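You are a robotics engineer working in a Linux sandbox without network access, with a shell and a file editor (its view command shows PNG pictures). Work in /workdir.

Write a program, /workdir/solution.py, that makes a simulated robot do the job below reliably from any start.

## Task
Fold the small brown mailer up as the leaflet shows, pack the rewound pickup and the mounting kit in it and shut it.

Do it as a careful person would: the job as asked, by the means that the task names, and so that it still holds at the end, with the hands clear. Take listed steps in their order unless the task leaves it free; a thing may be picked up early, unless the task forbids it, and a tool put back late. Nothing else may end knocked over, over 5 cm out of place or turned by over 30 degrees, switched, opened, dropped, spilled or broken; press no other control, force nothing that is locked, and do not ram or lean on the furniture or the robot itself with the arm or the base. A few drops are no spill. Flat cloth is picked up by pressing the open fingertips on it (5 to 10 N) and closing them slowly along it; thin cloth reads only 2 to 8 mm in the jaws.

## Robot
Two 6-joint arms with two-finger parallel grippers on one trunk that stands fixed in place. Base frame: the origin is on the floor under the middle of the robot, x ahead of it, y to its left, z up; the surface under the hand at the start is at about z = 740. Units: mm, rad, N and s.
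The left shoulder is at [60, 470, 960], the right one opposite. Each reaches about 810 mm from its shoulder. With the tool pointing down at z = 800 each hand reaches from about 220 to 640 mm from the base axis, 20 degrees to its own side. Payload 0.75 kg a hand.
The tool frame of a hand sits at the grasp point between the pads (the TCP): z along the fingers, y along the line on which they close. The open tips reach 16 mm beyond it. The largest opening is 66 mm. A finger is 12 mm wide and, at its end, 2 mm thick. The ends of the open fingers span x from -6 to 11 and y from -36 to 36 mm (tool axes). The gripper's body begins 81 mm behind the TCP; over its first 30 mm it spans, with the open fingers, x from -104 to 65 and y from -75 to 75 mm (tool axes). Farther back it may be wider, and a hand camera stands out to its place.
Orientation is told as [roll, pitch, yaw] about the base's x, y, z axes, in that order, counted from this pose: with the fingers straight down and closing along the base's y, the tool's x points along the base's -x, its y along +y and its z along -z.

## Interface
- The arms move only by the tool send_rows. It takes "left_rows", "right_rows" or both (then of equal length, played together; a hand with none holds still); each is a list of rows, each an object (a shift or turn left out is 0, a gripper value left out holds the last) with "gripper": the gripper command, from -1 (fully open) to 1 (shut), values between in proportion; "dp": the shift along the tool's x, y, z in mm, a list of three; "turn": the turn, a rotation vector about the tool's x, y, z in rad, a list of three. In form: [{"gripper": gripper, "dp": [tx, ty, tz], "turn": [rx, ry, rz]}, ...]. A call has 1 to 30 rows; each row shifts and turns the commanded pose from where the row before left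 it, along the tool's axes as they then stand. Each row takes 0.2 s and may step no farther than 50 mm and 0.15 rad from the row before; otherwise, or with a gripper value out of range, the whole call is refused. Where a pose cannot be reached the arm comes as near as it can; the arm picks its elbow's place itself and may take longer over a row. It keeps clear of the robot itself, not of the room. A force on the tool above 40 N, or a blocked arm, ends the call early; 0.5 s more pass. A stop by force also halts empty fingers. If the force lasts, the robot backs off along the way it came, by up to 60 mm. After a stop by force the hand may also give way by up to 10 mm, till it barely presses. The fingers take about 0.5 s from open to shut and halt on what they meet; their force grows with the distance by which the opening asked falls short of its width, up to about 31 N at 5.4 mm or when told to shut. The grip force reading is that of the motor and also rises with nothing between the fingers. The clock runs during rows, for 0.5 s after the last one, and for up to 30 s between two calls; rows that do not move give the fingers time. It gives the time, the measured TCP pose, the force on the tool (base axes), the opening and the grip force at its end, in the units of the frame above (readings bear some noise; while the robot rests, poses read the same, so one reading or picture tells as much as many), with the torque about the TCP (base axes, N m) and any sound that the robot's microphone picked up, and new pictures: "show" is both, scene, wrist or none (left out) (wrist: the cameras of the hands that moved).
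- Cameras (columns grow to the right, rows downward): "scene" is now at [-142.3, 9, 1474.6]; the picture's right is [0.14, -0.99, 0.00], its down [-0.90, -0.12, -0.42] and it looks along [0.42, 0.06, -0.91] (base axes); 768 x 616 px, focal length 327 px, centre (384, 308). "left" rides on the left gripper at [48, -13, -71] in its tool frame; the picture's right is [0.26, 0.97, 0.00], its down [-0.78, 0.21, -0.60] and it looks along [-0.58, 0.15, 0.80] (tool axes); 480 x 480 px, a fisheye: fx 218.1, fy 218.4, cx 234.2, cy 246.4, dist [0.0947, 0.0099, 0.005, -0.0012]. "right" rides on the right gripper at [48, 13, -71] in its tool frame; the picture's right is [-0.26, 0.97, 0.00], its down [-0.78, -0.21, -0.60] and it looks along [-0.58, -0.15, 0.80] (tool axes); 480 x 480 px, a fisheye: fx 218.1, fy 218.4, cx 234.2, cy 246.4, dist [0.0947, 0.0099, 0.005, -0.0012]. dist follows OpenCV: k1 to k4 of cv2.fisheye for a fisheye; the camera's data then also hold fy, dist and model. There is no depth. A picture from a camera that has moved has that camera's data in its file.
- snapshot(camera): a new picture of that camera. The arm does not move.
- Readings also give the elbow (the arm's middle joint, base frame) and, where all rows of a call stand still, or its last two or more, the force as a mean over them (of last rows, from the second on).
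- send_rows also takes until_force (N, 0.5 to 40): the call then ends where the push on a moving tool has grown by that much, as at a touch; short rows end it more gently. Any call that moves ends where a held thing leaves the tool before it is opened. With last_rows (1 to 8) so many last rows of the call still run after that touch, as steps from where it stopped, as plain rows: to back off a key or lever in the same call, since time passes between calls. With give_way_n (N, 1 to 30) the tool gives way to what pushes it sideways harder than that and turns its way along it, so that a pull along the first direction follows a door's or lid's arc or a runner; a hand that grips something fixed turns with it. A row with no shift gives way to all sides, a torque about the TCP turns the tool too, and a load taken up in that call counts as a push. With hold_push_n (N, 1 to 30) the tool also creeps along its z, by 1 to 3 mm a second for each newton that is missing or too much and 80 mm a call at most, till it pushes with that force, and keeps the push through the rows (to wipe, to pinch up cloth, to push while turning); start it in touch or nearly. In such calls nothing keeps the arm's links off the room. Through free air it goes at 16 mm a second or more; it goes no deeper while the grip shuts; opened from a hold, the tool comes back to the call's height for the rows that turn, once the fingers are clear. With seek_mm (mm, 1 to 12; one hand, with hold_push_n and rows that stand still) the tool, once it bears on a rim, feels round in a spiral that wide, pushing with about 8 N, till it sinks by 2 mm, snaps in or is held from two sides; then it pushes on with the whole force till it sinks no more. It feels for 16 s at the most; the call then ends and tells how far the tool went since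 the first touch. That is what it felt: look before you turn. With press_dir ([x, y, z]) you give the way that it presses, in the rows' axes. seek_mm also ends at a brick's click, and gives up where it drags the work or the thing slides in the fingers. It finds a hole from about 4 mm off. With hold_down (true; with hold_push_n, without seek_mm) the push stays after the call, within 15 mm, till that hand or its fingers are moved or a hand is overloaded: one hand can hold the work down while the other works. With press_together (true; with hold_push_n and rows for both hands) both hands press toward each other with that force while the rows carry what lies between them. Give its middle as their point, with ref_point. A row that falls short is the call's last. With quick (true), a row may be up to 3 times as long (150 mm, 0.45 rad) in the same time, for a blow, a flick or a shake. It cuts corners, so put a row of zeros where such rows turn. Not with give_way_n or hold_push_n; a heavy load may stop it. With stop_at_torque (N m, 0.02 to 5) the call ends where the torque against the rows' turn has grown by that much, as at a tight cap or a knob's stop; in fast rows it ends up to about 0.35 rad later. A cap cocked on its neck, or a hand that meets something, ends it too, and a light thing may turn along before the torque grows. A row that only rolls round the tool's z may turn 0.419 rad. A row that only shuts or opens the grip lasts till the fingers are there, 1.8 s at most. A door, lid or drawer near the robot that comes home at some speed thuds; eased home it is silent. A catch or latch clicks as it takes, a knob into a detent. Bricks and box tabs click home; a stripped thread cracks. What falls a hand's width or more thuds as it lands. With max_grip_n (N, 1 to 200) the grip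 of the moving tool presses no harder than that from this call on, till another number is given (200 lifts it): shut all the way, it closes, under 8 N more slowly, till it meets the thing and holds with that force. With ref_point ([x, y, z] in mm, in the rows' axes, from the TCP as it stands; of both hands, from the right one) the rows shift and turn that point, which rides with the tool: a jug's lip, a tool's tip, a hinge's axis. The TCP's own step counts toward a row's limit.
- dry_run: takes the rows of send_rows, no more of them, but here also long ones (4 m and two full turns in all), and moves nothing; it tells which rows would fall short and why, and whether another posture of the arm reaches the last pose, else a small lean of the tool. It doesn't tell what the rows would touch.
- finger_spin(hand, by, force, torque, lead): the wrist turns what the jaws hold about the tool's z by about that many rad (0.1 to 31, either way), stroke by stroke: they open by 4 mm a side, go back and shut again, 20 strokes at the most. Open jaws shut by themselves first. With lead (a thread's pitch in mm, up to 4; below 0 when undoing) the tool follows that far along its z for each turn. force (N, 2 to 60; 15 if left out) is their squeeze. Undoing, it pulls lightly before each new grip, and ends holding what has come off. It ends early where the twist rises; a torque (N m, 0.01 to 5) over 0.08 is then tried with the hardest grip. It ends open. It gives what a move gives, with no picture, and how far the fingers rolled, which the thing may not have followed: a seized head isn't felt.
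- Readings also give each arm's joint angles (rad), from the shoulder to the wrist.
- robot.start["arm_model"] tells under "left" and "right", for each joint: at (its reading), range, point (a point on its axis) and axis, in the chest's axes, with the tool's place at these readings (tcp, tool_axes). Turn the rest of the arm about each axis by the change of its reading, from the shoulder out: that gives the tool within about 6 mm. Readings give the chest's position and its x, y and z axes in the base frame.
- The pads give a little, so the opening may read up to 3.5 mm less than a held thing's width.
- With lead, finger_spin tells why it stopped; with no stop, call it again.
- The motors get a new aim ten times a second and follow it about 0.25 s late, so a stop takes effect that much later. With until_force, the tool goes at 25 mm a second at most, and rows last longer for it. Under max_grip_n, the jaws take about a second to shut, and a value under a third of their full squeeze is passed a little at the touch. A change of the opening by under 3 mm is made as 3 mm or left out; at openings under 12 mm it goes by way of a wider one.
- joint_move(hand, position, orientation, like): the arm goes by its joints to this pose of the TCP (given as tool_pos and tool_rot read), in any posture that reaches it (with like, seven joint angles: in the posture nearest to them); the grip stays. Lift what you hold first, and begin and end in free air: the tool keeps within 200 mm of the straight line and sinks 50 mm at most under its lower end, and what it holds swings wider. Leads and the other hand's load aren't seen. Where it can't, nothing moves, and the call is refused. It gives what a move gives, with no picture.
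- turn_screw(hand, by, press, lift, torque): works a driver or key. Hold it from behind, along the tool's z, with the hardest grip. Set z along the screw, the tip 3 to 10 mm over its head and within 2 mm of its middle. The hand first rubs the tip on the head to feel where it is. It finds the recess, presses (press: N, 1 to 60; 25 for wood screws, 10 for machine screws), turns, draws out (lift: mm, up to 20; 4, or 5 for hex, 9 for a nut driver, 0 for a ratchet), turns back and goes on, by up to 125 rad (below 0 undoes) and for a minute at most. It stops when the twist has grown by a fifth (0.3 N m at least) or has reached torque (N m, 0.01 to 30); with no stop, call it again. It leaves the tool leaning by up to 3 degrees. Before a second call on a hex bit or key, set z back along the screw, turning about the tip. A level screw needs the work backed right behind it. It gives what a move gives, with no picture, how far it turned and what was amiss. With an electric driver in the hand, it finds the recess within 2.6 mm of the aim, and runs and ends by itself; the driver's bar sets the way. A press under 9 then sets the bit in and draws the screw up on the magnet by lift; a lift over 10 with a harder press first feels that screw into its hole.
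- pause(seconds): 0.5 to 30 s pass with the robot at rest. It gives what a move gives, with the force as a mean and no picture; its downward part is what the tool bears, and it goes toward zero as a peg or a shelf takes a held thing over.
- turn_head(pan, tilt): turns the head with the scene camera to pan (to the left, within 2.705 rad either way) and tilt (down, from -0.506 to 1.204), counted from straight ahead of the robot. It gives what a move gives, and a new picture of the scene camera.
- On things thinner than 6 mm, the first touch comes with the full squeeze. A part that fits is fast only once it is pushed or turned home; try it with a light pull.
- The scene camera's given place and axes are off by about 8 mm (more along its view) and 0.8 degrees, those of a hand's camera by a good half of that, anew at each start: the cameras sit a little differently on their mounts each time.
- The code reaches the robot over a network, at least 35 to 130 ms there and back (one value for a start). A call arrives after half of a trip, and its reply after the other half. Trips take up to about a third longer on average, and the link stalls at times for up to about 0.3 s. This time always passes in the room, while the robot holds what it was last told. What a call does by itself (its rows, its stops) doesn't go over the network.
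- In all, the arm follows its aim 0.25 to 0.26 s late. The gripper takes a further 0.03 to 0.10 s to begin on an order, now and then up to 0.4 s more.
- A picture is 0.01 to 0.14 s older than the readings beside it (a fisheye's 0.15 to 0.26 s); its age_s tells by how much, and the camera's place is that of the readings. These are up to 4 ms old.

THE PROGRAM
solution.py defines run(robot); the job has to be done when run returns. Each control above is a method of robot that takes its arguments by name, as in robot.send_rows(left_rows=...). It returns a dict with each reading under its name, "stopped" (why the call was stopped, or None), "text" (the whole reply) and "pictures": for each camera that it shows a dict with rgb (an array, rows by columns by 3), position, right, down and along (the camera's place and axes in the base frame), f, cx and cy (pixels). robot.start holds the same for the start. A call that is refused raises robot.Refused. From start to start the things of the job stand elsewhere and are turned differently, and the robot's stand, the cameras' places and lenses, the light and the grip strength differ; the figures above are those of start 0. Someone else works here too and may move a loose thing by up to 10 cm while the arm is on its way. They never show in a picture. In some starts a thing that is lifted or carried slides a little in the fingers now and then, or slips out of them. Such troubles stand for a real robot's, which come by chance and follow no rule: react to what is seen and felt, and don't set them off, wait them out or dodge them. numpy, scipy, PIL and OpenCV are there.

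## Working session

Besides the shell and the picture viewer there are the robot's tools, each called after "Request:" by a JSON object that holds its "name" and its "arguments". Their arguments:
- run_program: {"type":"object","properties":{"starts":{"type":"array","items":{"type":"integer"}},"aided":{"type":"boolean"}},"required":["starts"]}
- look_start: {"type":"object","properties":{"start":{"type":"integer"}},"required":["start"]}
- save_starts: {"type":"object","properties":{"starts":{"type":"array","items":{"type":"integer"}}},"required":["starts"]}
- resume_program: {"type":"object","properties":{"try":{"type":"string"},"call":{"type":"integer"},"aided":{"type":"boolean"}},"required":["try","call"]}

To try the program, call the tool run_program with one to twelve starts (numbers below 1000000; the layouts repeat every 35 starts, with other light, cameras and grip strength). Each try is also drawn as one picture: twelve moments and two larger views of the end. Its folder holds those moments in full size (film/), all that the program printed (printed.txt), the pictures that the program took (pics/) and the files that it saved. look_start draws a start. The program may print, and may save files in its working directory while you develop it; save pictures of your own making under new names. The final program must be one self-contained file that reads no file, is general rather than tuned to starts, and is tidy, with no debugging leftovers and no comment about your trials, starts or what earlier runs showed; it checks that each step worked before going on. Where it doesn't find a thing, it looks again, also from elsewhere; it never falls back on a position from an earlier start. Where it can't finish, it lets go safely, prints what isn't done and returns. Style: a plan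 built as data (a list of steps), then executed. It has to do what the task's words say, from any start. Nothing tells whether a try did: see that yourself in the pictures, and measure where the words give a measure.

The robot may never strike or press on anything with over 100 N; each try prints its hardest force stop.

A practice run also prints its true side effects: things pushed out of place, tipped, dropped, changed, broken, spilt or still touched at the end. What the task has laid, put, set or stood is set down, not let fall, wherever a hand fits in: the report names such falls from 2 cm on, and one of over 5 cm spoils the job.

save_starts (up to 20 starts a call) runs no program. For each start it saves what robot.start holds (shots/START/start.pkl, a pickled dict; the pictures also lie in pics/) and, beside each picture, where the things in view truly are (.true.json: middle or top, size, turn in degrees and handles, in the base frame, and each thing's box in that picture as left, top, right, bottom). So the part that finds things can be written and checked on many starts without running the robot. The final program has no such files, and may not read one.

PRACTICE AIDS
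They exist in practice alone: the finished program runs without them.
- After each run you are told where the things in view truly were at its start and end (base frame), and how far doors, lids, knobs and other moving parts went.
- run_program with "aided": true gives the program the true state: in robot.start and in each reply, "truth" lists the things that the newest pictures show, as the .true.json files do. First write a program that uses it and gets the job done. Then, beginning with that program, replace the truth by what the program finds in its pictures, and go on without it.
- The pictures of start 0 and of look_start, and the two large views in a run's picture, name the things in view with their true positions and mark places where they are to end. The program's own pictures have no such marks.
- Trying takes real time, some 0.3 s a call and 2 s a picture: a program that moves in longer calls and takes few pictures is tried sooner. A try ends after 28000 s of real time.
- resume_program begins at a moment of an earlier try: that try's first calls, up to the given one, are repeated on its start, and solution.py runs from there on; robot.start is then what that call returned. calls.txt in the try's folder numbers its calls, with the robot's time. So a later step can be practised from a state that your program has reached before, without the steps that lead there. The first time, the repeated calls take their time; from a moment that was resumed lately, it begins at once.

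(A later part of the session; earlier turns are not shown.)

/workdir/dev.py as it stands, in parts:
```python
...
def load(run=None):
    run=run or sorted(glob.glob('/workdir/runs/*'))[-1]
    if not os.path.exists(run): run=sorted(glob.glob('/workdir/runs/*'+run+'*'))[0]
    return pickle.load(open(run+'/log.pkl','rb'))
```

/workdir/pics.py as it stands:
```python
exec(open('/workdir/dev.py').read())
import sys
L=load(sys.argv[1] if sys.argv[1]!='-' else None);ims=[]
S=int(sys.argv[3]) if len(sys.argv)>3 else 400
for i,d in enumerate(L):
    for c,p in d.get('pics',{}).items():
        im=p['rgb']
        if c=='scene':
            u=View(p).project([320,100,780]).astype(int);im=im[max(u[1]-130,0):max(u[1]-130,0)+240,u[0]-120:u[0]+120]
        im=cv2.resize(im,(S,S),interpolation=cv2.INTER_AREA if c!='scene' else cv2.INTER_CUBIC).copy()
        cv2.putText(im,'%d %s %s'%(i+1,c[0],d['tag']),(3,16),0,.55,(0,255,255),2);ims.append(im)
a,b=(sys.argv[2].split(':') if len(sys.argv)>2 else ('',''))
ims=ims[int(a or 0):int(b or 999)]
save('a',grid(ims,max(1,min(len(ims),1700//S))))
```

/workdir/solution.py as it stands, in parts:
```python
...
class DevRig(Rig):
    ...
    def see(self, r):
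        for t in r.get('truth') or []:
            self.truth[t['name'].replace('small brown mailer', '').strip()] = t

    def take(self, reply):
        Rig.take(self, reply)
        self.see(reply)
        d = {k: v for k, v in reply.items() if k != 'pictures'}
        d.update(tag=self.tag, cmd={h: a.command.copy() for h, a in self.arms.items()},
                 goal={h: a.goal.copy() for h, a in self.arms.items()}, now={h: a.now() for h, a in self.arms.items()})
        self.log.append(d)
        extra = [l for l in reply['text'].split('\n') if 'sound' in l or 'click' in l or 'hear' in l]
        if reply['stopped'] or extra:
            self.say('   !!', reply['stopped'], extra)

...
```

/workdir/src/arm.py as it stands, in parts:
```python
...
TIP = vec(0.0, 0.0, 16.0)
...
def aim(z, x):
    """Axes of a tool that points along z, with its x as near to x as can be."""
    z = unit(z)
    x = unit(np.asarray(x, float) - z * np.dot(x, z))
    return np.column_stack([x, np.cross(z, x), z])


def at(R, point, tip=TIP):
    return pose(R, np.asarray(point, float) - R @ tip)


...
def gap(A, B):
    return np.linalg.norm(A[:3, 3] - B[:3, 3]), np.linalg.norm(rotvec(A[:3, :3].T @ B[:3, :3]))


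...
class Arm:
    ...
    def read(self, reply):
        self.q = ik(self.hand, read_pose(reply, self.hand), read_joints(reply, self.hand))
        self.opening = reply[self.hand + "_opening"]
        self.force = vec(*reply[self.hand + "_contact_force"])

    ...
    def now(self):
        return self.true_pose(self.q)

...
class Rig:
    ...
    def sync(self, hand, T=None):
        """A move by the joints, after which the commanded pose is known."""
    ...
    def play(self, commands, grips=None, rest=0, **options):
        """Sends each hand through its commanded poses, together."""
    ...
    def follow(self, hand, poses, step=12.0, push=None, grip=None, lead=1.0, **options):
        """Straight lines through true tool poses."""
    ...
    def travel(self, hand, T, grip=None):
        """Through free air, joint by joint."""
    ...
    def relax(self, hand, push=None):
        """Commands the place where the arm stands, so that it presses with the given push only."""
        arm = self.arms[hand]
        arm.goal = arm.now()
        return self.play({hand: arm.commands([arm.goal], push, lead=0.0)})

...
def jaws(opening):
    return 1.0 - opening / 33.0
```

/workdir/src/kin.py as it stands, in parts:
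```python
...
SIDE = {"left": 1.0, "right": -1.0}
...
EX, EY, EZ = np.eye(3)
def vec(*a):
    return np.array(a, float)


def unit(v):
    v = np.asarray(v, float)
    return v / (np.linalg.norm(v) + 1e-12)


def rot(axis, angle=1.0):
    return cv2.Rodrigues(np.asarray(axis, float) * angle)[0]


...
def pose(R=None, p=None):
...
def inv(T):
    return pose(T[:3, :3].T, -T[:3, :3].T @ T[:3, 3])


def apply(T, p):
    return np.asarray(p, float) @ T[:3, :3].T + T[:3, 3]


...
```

```bash
cd /workdir
cat > mk <<'EOF'
#!/usr/bin/env python3
"""mk [-r RUN CALL] files... : builds solution.py; -r embeds the rig's state at that call for resume_program"""
import sys, pickle, glob, base64, py_compile
a = sys.argv[1:]; state = None
if a[0] == '-r':
    L = pickle.load(open(sorted(glob.glob('/workdir/runs/*' + a[1] + '*'))[0] + '/log.pkl', 'rb'))
    state = [d for d in L if d.get('call') == int(a[2])][-1]['state']; a = a[3:]
s = ''.join(open('/workdir/src/' + f).read() for f in a)
if any('dev' in f for f in a):
    s += '\nSTATE = %r\n' % (base64.b64encode(state) if state else None)
open('/workdir/solution.py', 'w').write(s); py_compile.compile('/workdir/solution.py', doraise=True)
EOF
cat > src/devrig.py <<'EOF'


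import pickle, base64
CAL7 = {'left': ([0.96, -0.34, -1.33, -2.85, -6.03, 5.51], [0, -0.01, .38, 1.0, -1.42, 0], [-13.05, -2.36, -1.88]),
        'right': ([-0.13, -1.85, 1.13, -1.99, -1.3, 1.97], [0, .09, .18, -.43, -.47, 0], [-3.08, 6.7, -3.44])}


class DevRig(Rig):
    def __init__(self, robot):
        Rig.__init__(self, robot)
        self.log, self.tag, self.truth, self.calls, self.step, self.memo = [], '', {}, 0, 0, {}
        self.out = open('out.txt', 'w')
        self.see(robot.start)
        if STATE and robot.start.get('time', 1) > 0:
            arms, self.truth, self.calls, self.step, self.memo = pickle.loads(base64.b64decode(STATE))
            for h in SIDE:
                self.arms[h].__dict__.update(arms[h])

    def state(self):
        return pickle.dumps(({h: a.__dict__ for h, a in self.arms.items()}, self.truth, self.calls, self.step, self.memo))

    def say(self, *a):
        print(*a, file=self.out, flush=True)

    def cal7(self):
        for h, (o, f, s) in CAL7.items():
            a = self.arms[h]
            a.offset, a.flex, a.shift = vec(*o) * .01, vec(*f) * .01, vec(*s)
            a.goal = a.now()

    def see(self, r):
        for t in r.get('truth') or []:
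            self.truth[t['name'].replace('small brown mailer', '').strip()] = dict(t, call=self.calls)

    def take(self, reply):
        Rig.take(self, reply)
        self.calls += 1
        self.see(reply)
        d = {k: v for k, v in reply.items() if k != 'pictures'}
        d.update(tag=self.tag, n=self.calls, cmd={h: a.command.copy() for h, a in self.arms.items()},
                 goal={h: a.goal.copy() for h, a in self.arms.items()}, now={h: a.now() for h, a in self.arms.items()})
        self.log.append(d)
        extra = [l[:150] for l in reply['text'].split('\n') if not l.startswith(('left', 'right', 'chest', 'head', 'truth', 'time'))]
        if reply['stopped'] or extra:
            self.say('   !!', (reply['stopped'] or '')[:90], extra)

    def snap(self, *cams):
        for c in cams:
            r = self.robot.snapshot(camera=c)
            self.calls += 1
            self.see(r)
            self.log.append(dict(tag=self.tag, n=self.calls, pics=r['pictures'], truth=r.get('truth'), q={h: a.q.copy() for h, a in self.arms.items()}, now={h: a.now() for h, a in self.arms.items()}))

    def M(self):
        t = self.truth['']
        return pose(rot(EZ, math.radians(t['yaw'])), [t['centre'][0], t['centre'][1], 740])

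    def rep(self, tag, hand, M, finger=0):
        a = self.arms[hand]
        f = lambda T: apply(inv(M) @ T, TIP + EY * finger * a.opening / 2)
        ang = {''.join(w[0] for w in n.split()) if ' ' in n else n: t['now'] for n, t in self.truth.items() if abs(t.get('now', 0)) > 2.5 and t['call'] == self.calls}
        b = self.truth['']
        I = lambda v: ' '.join('%.0f' % x for x in v)
        self.say('%3d %-8s %s at %s err %s F %s op %.0f |' % (self.calls, tag, hand[0], I(f(a.now())), I(f(a.now()) - f(a.goal)), I(M[:3, :3].T @ a.force), a.opening), ' '.join('%s=%.0f' % kv for kv in sorted(ang.items())), '|', I(b['centre'][:2]), '%.0f' % b['yaw'], b.get('tilt') or '')

    def save(self):
        pickle.dump(self.log, open('log.pkl', 'wb'))

    def steps(self, steps):
        while self.step < len(steps):
            f, *args = steps[self.step]
            self.tag = '%d %s' % (self.step, f.__name__)
            self.say('--', self.tag, args, 'from call', self.calls, 't', self.reply.get('time'))
            f(self, *args)
            self.step += 1
            self.log.append(dict(call=self.calls, state=self.state(), tag=self.tag))


def tool(M, toward, tilt, x):
    d = M[:3, :3] @ unit(vec(*toward, 0))
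    return aim(d * math.sin(math.radians(tilt)) - EZ * math.cos(math.radians(tilt)), M[:3, :3] @ vec(*x, 0))


def run(robot):
    G = DevRig(robot)
    try:
        G.steps(STEPS)
    finally:
        G.save()
EOF
sed -i "s/'%d %s %s'%(i+1,c\[0\],d\['tag'\])/'%d %s %s'%(d.get('n',i+1),c[0],d['tag'])/; s/View(p).project(\[320,100,780\])/View(p).project([350,190,790])/" pics.py
cat > src/e6.py <<'EOF'


rad = math.radians
cs = lambda t: (math.cos(rad(t)), math.sin(rad(t)))


def begin(G):
    G.cal7()
    M = G.M()
    G.sync('left', at(tool(M, (1, 0), 0, (0, 1)), apply(M, (0, 20, 90))))
    G.sync('right', at(aim(vec(.2, .5, -.8), vec(.4, .9, 0)), (300, -80, 900)))


def drag(G, x, y, yaw, push=8):
    W = pose(rot(EZ, rad(yaw)), (x, y, 740))
    for _ in range(2):
        M = G.M()
        if gap(M, W)[0] < 8 and gap(M, W)[1] < .04:
            break
        T = lambda M, z: at(tool(M, (1, 0), 0, (0, 1)), apply(M, (0, 20, z)))
        G.travel('left', T(M, 20), grip=-1)
        G.follow('left', [T(M, 0)], step=5)
        G.follow('left', [T(W, 1)], step=10, push=-EZ * push); G.rep('drag', 'left', W)
        G.follow('left', [T(W, 90)], step=25)
        G.snap('scene')


def hold(G, X, Y, toward=(-1, .4), tilt=37):
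    M = G.M()
    R = tool(M, toward, tilt, toward)
    a = G.arms['right']
    if a.now()[2, 3] < 790:
        G.follow('right', [pose(None, EZ * 25) @ a.now()], step=12)
    G.travel('right', at(R, apply(M, (X, Y, 25))), grip=jaws(24))
    G.follow('right', [at(R, apply(M, (X, Y, 2)))], step=6)
    G.relax('right', -EZ * 22); G.rep('hold', 'right', M)


def scoop(G, p, d, L, high, x):
    M = G.M()
    a = G.arms['left']
    R = tool(M, d, 4, x)
    D = M[:3, :3] @ vec(*d, 0)
    f = -np.sign(R[:, 1] @ D)
    tip = TIP + EY * f * 33
    E = apply(M, (*p, 0)) - D * 5
    G.play({}, {'left': -1}, rest=1, max_grip_n=200)
    G.travel('left', at(R, E + EZ * 40, tip))
    G.follow('left', [at(R, E + EZ * 12, tip)], step=15)
    G.follow('left', [at(R, E - EZ * 2, tip)], step=4)
    G.relax('left', -EZ * 4); G.rep('down', 'left', M, f)
    G.play({}, {'left': 1}, rest=2, max_grip_n=3); G.rep('closed', 'left', M, f)
    A = a.goal
    for h in (2, 5, 10, high):
        G.follow('left', [pose(None, EZ * h + D * (L - math.sqrt(L * L - h * h))) @ A], step=3)
    G.rep('lift', 'left', M, f)
    G.play({}, {'left': -1}, rest=1, max_grip_n=200)
    G.follow('left', [pose(None, EZ * 20 - D * 12) @ a.goal]); G.rep('open', 'left', M, f)


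def back_arc(M, t, r, x=-45):
    return at(tool(M, (1, 0), 37, (1, 0)), apply(M, (x, 51.5 + r * cs(t)[0], 4 + r * cs(t)[1])))


def plough(G):
    M = G.M()
    P = lambda *p: at(tool(M, (1, 0), 37, (1, 0)), apply(M, p))
    rep = lambda t: G.rep(t, 'left', M)
    G.travel('left', P(-140, 168, 45), grip=1)
    G.follow('left', [P(-135, 168, 7)]); rep('beside')
    G.snap('left')
    G.follow('left', [P(-115, 168, 7), P(-98, 168, 14)], step=6); rep('under')
    G.follow('left', [P(-88, 164, 35)], step=6); rep('under')
    G.snap('left')
    G.follow('left', [P(-60, 150, 45)], step=8); rep('under')
    G.follow('left', [back_arc(M, 40, 90), back_arc(M, 55, 60), back_arc(M, 70, 48)], step=10); rep('70')
    G.snap('scene')
    G.follow('left', [back_arc(M, 85, 45), back_arc(M, 100, 45)], step=10); rep('100')
    G.snap('scene')
    G.follow('left', [back_arc(M, t, 45) for t in np.linspace(100, 20, 6)], step=10, rest=3); rep('back')


def over(G, last, to, back):
    M = G.M()
    G.follow('left', [back_arc(M, t, 45, -30) for t in np.linspace(last, to, 9)], step=10); G.rep('arc', 'left', M)
    G.snap('scene')
    G.follow('left', [back_arc(M, t, 45, -30) for t in np.linspace(to, back, 8)], step=10, rest=4); G.rep('back', 'left', M)
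    G.snap('scene')


STEPS = [(begin,), (drag, 345, 190, -90), (hold, 60, 0), (scoop, (-120.3, 170), (1, 0), 48, 38, (0, 1)), (plough,),
         (hold, 150, 0), (over, 20, 140, 35), (over, 35, 174, 45)]
EOF
./mk kin.py cam.py model.py arm.py devrig.py e6.py
```

```text
(no output)
```

Request:
{"name": "run_program", "arguments": {"starts": [7], "aided": true}}

```text
start 7: the program ran to its end; ended at 92 s after 52 calls; force stops 0; side effects: pickup mailer right roll is still touched; pickup mailer right inner is still touched; picture: runs/014_start7/film.png
truly, at the start (base frame, mm): small brown mailer middle [302.0, 68.0, 741.0], turned -88.0 degrees; rewound pickup middle [410.0, -174.0, 756.0], turned 130.0 degrees; small brown mailer inside top [306.0, 68.0, 743.0], turned -88.0 degrees; mounting kit middle [347.0, -226.0, 756.0], turned 130.0 degrees; small brown mailer back wall middle [383.0, 71.0, 741.0], turned to -0.0 degrees (shut 90.0, open 0.0); small brown mailer left back ear middle [378.0, 173.0, 741.0], turned to 0.0 degrees (shut 90.0, open 0.0); small brown mailer left outer wall middle [298.0, 181.0, 741.0], turned to -0.0 degrees (shut 90.0, open 0.0); small brown mailer front wall middle [222.0, 65.0, 741.0], turned to 0.0 degrees (shut 90.0, open 0.0); small brown mailer left wall top middle [297.0, 214.0, 741.0], turned to -0.0 degrees (shut 90.0, open 0.0); small brown mailer left front ear middle [219.0, 168.0, 741.0], turned to -0.0 degrees (shut 90.0, open 0.0); small brown mailer lid middle [463.0, 74.0, 741.0], turned to -0.0 degrees (shut 90.0, open 0.0); small brown mailer right back ear middle [385.0, -31.0, 741.0], turned to 0.0 degrees (shut 90.0, open 0.0); small brown mailer left lid wing middle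 [459.0, 167.0, 741.0], turned to 0.0 degrees (shut 90.0, open 0.0); small brown mailer left inner wall middle [296.0, 246.0, 741.0], turned to -0.0 degrees (shut 90.0, open 0.0); small brown mailer right outer wall middle [306.0, -45.0, 741.0], turned to -0.0 degrees (shut 90.0, open 0.0); small brown mailer right front ear middle [226.0, -37.0, 741.0], turned to -0.0 degrees (shut 90.0, open 0.0)
truly, at the end (base frame, mm): small brown mailer middle [341.0, 178.0, 742.0], turned -94.0 degrees; small brown mailer inside top [345.0, 178.0, 743.0], turned -94.0 degrees; mounting kit middle [347.0, -226.0, 756.0], turned 130.0 degrees; small brown mailer right wall top middle [331.0, 33.0, 741.0], turned to -0.3 degrees (shut 90.0, open 0.0); small brown mailer right inner wall middle [329.0, 1.0, 741.0], turned to 0.3 degrees (shut 90.0, open 0.0); small brown mailer right outer wall middle [333.0, 65.0, 742.0], turned to 0.0 degrees (shut 90.0, open 0.0); small brown mailer back wall middle [422.0, 173.0, 742.0], turned to 0.0 degrees (shut 90.0, open 0.0); small brown mailer left back ear middle [427.0, 275.0, 742.0], turned to 0.0 degrees (shut 90.0, open 0.0); small brown mailer right front ear middle [255.0, 81.0, 742.0], turned to 0.0 degrees (shut 90.0, open 0.0); small brown mailer lid middle [501.0, 167.0, 742.0], turned to -0.0 degrees (shut 90.0, open 0.0); small brown mailer left lid wing middle [507.0, 261.0, 744.0], turned to 5.7 degrees (shut 90.0, open 0.0); small brown mailer right back ear middle [414.0, 71.0, 742.0], turned to 0.0 degrees (shut 90.0, open 0.0); small brown mailer left outer wall middle [348.0, 291.0, 742.0], turned to 0.0 degrees (shut 90.0, open 0.0); small brown mailer left wall top middle [351.0, 324.0, 742.0], turned to -0.0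 degrees (shut 90.0, open 0.0); small brown mailer right lid wing middle [495.0, 74.0, 742.0], turned to 0.0 degrees (shut 90.0, open 0.0); small brown mailer tuck flap middle [577.0, 162.0, 742.0], turned to 0.0 degrees (shut 90.0, open 0.0)
truly, parts that move: small brown mailer back wall turns from 90 (shut) to 0 (open) degrees: -0 at the start, -0 to 1.8 on the way, 0 at the end; small brown mailer left back ear turns from 90 (shut) to 0 (open) degrees: 0 at the start, 0 to 0 on the way, 0 at the end; small brown mailer left outer wall turns from 90 (shut) to 0 (open) degrees: -0 at the start, -0 to -0 on the way, 0 at the end; small brown mailer front wall turns from 90 (shut) to 0 (open) degrees: 0 at the start, 0 to 0.1 on the way, 0.1 at the end; small brown mailer left wall top turns from 90 (shut) to 0 (open) degrees: -0 at the start, -0 to -0 on the way, -0 at the end; small brown mailer left front ear turns from 90 (shut) to 0 (open) degrees: -0 at the start, -0 to -0 on the way, 0 at the end; small brown mailer lid turns from 90 (shut) to 0 (open) degrees: -0 at the start, -0 to 0.5 on the way, -0 at the end; small brown mailer right back ear turns from 90 (shut) to 0 (open) degrees: 0 at the start, 0 to 0 on the way, 0 at the end
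```

```bash
cd /workdir && cat runs/014_start7/out.txt | cut -c1-170; python3 pics.py 014 0:12 330
```

```text
-- 0 begin [] from call 0 t 0.0
-- 1 drag [345, 190, -90] from call 2 t 5.1
  5 drag     l at 4 16 2 err 4 -4 1 F 12 5 4 op 66 |  | 338 172 -92 
 10 drag     l at 2 17 2 err 2 -3 1 F 11 7 2 op 66 |  | 342 186 -91 
-- 2 hold [60, 0] from call 12 t 16.9
 15 hold     r at 62 -2 2 err 4 -2 -0 F -22 10 21 op 24 |  | 340 184 -91 
-- 3 scoop [(-120.3, 170), (1, 0), 48, 38, (0, 1)] from call 15 t 21.1
 20 down     l at -124 170 -0 err 0 -0 -0 F 2 6 3 op 66 |  | 339 183 -91 
 21 closed   l at -115 172 1 err -6 2 -1 F -2 2 2 op 34 |  | 340 182 -92 
 25 lift     l at -74 172 42 err 0 2 2 F 3 9 -6 op 3 | llw=7 | 341 181 -93 
 27 open     l at -117 171 58 err 1 1 -0 F 7 15 -5 op 66 | llw=7 | 341 181 -93 
-- 4 plough [] from call 27 t 42.4
 30 beside   l at -136 169 7 err -1 1 0 F -2 -10 5 op 0 | llw=7 | 341 180 -93 
 32 under    l at -100 169 14 err -2 1 -0 F -2 1 -7 op 0 | llw=6 | 341 180 -93 
 33 under    l at -88 165 34 err -0 1 -1 F 1 15 -8 op 0 | llw=6 | 341 180 -93 
 35 under    l at -61 150 45 err -1 0 -0 F 1 15 -6 op 0 | llw=6 | 341 180 -93 
 36 70       l at -45 68 50 err -0 -0 1 F 2 12 -6 op 0 | llw=6 | 341 180 -93 
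 38 100      l at -46 44 48 err -1 -0 -0 F 3 11 -6 op 0 | llw=6 | 341 180 -93 
 40 back     l at -46 94 19 err -1 0 -0 F -2 -9 6 op 0 | llw=6 | 341 180 -93 
-- 5 hold [150, 0] from call 40 t 69.6
 44 hold     r at 151 -0 3 err 1 -1 -0 F -12 11 11 op 24 | llw=6 | 341 180 -93 
-- 6 over [20, 140, 35] from call 44 t 74.8
 45 arc      l at -31 16 31 err -1 -1 -1 F 0 3 5 op 0 |  | 341 179 -94 
 47 back     l at -30 89 29 err -0 1 -1 F -2 -7 5 op 0 | llw=6 | 341 179 -94 
-- 7 over [35, 174, 45] from call 48 t 83.5
 49 arc      l at -32 6 8 err -2 -1 -1 F -0 4 4 op 0 |  | 341 178 -94 
 51 back     l at -31 84 35 err -1 1 -1 F -2 -11 4 op 0 | llw=6 | 341 178 -94 
```

View /workdir/v/a.png

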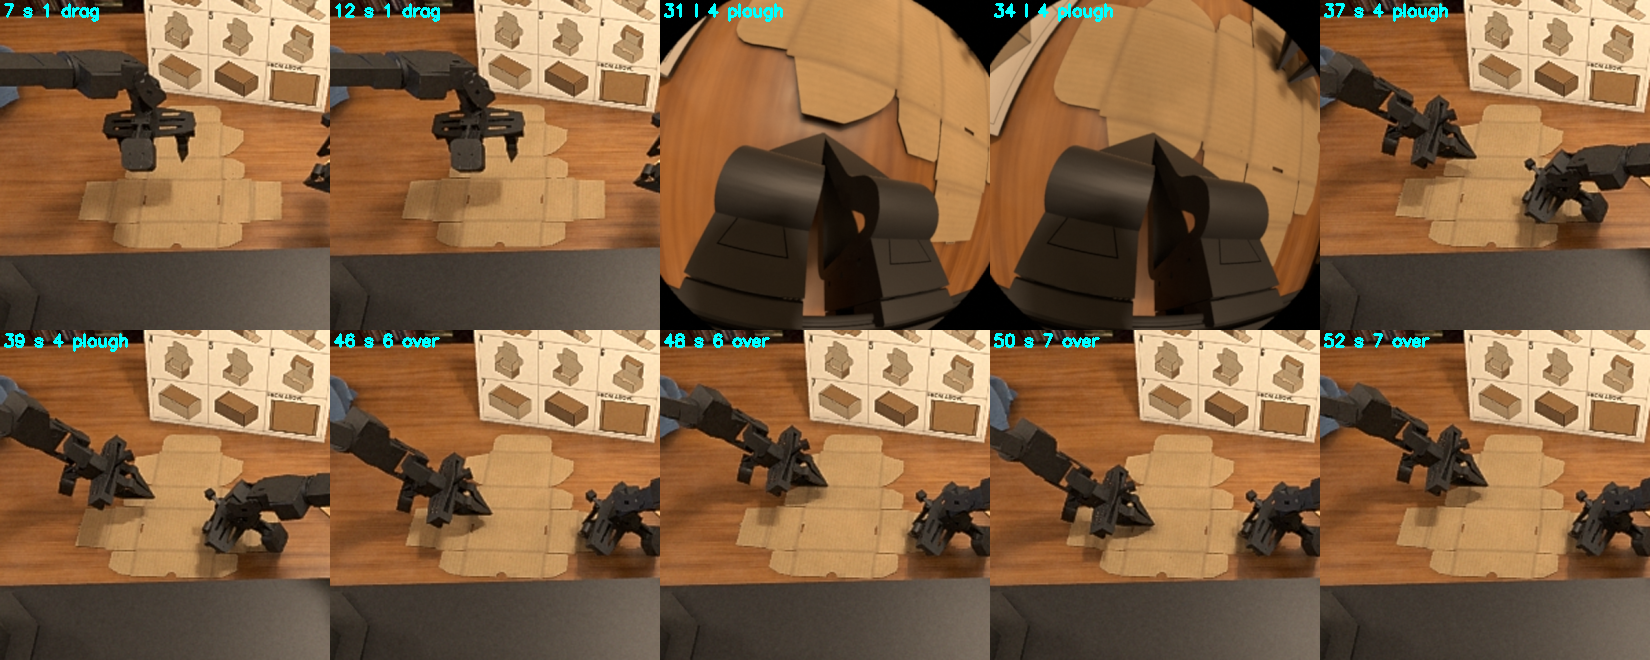

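```bash
cd /workdir && ls && cat src/kin.py src/cam.py src/model.py
```

```text
__pycache__
an1.py
an2.py
an3.py
an4.py
dev.py
fits.pkl
flatfit.py
geo.py
mk
pics
pics.py
runs
shots
solution.py
src
start0
v
import math
import numpy as np
import cv2

SIDE = {"left": 1.0, "right": -1.0}
UPPER = math.hypot(60.0, 300.0)
CRANK = math.atan2(60.0, 300.0)
FOREARM = 300.0
HAND = 199.8
LOW = np.array([-3.054, -1.815, 0.035, -3.054, -1.832, -3.054])
HIGH = np.array([3.054, 1.221, 3.106, 3.054, 2.199, 3.054])
EX, EY, EZ = np.eye(3)


def vec(*a):
    return np.array(a, float)


def unit(v):
    v = np.asarray(v, float)
    return v / (np.linalg.norm(v) + 1e-12)


def rot(axis, angle=1.0):
    return cv2.Rodrigues(np.asarray(axis, float) * angle)[0]


def rotvec(R):
    v = vec(R[2, 1] - R[1, 2], R[0, 2] - R[2, 0], R[1, 0] - R[0, 1]) / 2
    s, c = np.linalg.norm(v), (np.trace(R) - 1) / 2
    if s < 1e-6 and c < 0:
        return cv2.Rodrigues(R)[0].ravel()
    return v * (math.atan2(s, c) / s) if s > 1e-12 else v


def pose(R=None, p=None):
    T = np.eye(4)
    if R is not None:
        T[:3, :3] = R
    if p is not None:
        T[:3, 3] = p
    return T


def inv(T):
    return pose(T[:3, :3].T, -T[:3, :3].T @ T[:3, 3])


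def apply(T, p):
    return np.asarray(p, float) @ T[:3, :3].T + T[:3, 3]


def wrap(a):
    return (a + math.pi) % (2 * math.pi) - math.pi


def read_pose(reply, hand):
    r, p, y = reply[hand + "_tool_rot"]
    R = rot(EZ, y) @ rot(EY, p) @ rot(EX, r) @ np.diag([-1.0, 1.0, -1.0])
    return pose(R, reply[hand + "_tool_pos"])


def read_joints(reply, hand):
    q = np.delete(np.array(reply[hand + "_joint angles"], float), 2)
    q[[0, 3, 5]] *= -SIDE[hand]
    return q


def shoulder(hand):
    return vec(60.0, 470.0 * SIDE[hand], 960.0)


def chain(hand, q):
    """The tool's pose, and each joint's axis and a point on it."""
    R1 = rot(EZ, q[0])
    s = shoulder(hand)
    elbow = s + R1 @ vec(math.sin(q[1] + CRANK), 0, math.cos(q[1] + CRANK)) * UPPER
    R3 = R1 @ rot(EY, q[1] + q[2])
    wrist = elbow + R3[:, 2] * FOREARM
    R4 = R3 @ rot(EZ, q[3])
    R = R4 @ rot(EY, q[4]) @ rot(EZ, q[5])
    axes = np.array([EZ, R1[:, 1], R1[:, 1], R3[:, 2], R4[:, 1], R[:, 2]])
    return pose(R, wrist + R[:, 2] * HAND), axes, np.array([s, s, elbow, wrist, wrist, wrist])


def fk(hand, q):
    return chain(hand, q)[0]


def jacobian(hand, q):
    T, axes, points = chain(hand, q)
    return np.vstack([np.cross(axes, T[:3, 3] - points).T, axes.T])


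def ik(hand, T, near=None):
    """Joint angles for a tool pose, elbow up; they may lie outside the joints' ranges."""
    w = T[:3, 3] - T[:3, 2] * HAND - shoulder(hand)
    r, d = math.hypot(w[0], w[1]), np.linalg.norm(w)
    bend = math.acos(np.clip((d * d - UPPER ** 2 - FOREARM ** 2) / (2 * UPPER * FOREARM), -1, 1))
    lean = math.atan2(r, w[2]) - math.atan2(FOREARM * math.sin(bend), UPPER + FOREARM * math.cos(bend))
    q = np.zeros(6)
    q[:3] = math.atan2(w[1], w[0]), lean - CRANK, bend + CRANK
    M = (rot(EZ, q[0]) @ rot(EY, q[1] + q[2])).T @ T[:3, :3]
    q[3:] = math.atan2(M[1, 2], M[0, 2]), math.acos(np.clip(M[2, 2], -1, 1)), math.atan2(M[2, 1], -M[2, 0])
    if near is not None:
        q[5] = near[5] + wrap(q[5] - near[5])
    return q


class View:
    """A picture with its camera; T places the camera (x right, y down, z along)."""

    def __init__(self, pic):
        self.rgb = np.ascontiguousarray(pic["rgb"])
        U, _, Vt = np.linalg.svd(np.column_stack([pic["right"], pic["down"], pic["along"]]))
        self.T = pose(U @ Vt, pic["position"])
        self.f = vec(pic["f"], pic.get("fy", pic["f"]))
        self.c = vec(pic["cx"], pic["cy"])
        self.dist = pic.get("dist")

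    def pixels(self, P):
        """Pixels of points given in the camera's own frame."""
        P = np.asarray(P, float)
        if self.dist is None:
            return P[..., :2] / np.maximum(P[..., 2:], 1e-3) * self.f + self.c
        r = np.hypot(P[..., 0], P[..., 1]) + 1e-9
        a = np.minimum(np.arctan2(r, P[..., 2]), 1.6)
        k, s = self.dist, a * a
        a = a * (1 + s * (k[0] + s * (k[1] + s * (k[2] + s * k[3]))))
        return P[..., :2] * (a / r)[..., None] * self.f + self.c

    def project(self, P, T=None):
        return self.pixels(apply(inv(self.T if T is None else T), P))

    def rays(self, uv):
        """Unit rays through pixels, in the camera's own frame."""
        m = (np.asarray(uv, float) - self.c) / self.f
        r = np.linalg.norm(m, axis=-1) + 1e-9
        if self.dist is None:
            a = np.arctan(r)
        else:
            k, a = self.dist, r.copy()
            for _ in range(12):
                s = a * a
                a = r / (1 + s * (k[0] + s * (k[1] + s * (k[2] + s * k[3]))))
        return np.concatenate([m * (np.sin(a) / r)[..., None], np.cos(a)[..., None]], axis=-1)


# The blank in its own frame: origin under the base's middle, X to the right, Y toward the lid.
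CARD = 3.0


def mirrored(half):
    return half + [(-x, y) for x, y in half[::-1]]


def cut_out():
    """name: (parent, point on the crease, crease axis, outline)."""
    notch = [(10 * math.cos(a), -110.3 + 10 * math.sin(a)) for a in np.radians([0, 30, 60])]
    corner = [(47 + 19 * math.cos(a), 242.5 + 19 * math.sin(a)) for a in np.radians([0, 22, 45, 68, 90])]
    panels = {
        "base": (None, (0, 0), (1, 0), mirrored([(83.2, -51.5), (83.2, 51.5)])),
        "front": ("base", (0, -51.5), (-1, 0), mirrored(notch[::-1] + [(80, -110.3), (80, -51.5)])),
        "back": ("base", (0, 51.5), (1, 0), mirrored([(80, 51.5), (80, 110.4)])),
        "lid": ("back", (0, 110.4), (1, 0), mirrored([(72, 110.4), (72, 210.1)])),
        "tuck": ("lid", (0, 210.1), (1, 0), mirrored([(66, 210.1)] + corner)),
    }
    ear = [(80, 54.2), (122, 54.2), (126, 58), (126, 92), (102, 106.2), (80, 107.6)]
    wing = [(72, 113), (79, 113.6), (88, 118), (97, 124.5), (107, 135.5), (114, 145), (120.3, 155),
            (120.3, 185), (72, 202)]
    for side, s in (("left", -1), ("right", 1)):
        for name, parent, x, outline in (
                ("outer", "base", 83.2, [(83.2, -52.3), (141.6, -52.3), (141.6, 52.3), (83.2, 52.3)]),
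                ("top", side + " outer", 142.3, [(141.6, -48.3), (149, -48.3), (149, 48.3), (141.6, 48.3)]),
                ("inner", side + " top", 149, [(149, -48.3), (205.7, -45.3), (205.7, 45.3), (149, 48.3)]),
                ("back ear", "back", 80, ear),
                ("front ear", "front", 80, [(x, -y) for x, y in ear[::-1]]),
                ("wing", "lid", 72, wing)):
            panels[side + " " + name] = (parent, (s * x, 0), (0, -s), [(s * x, y) for x, y in outline[::s]])
    return panels


PANELS = cut_out()
```

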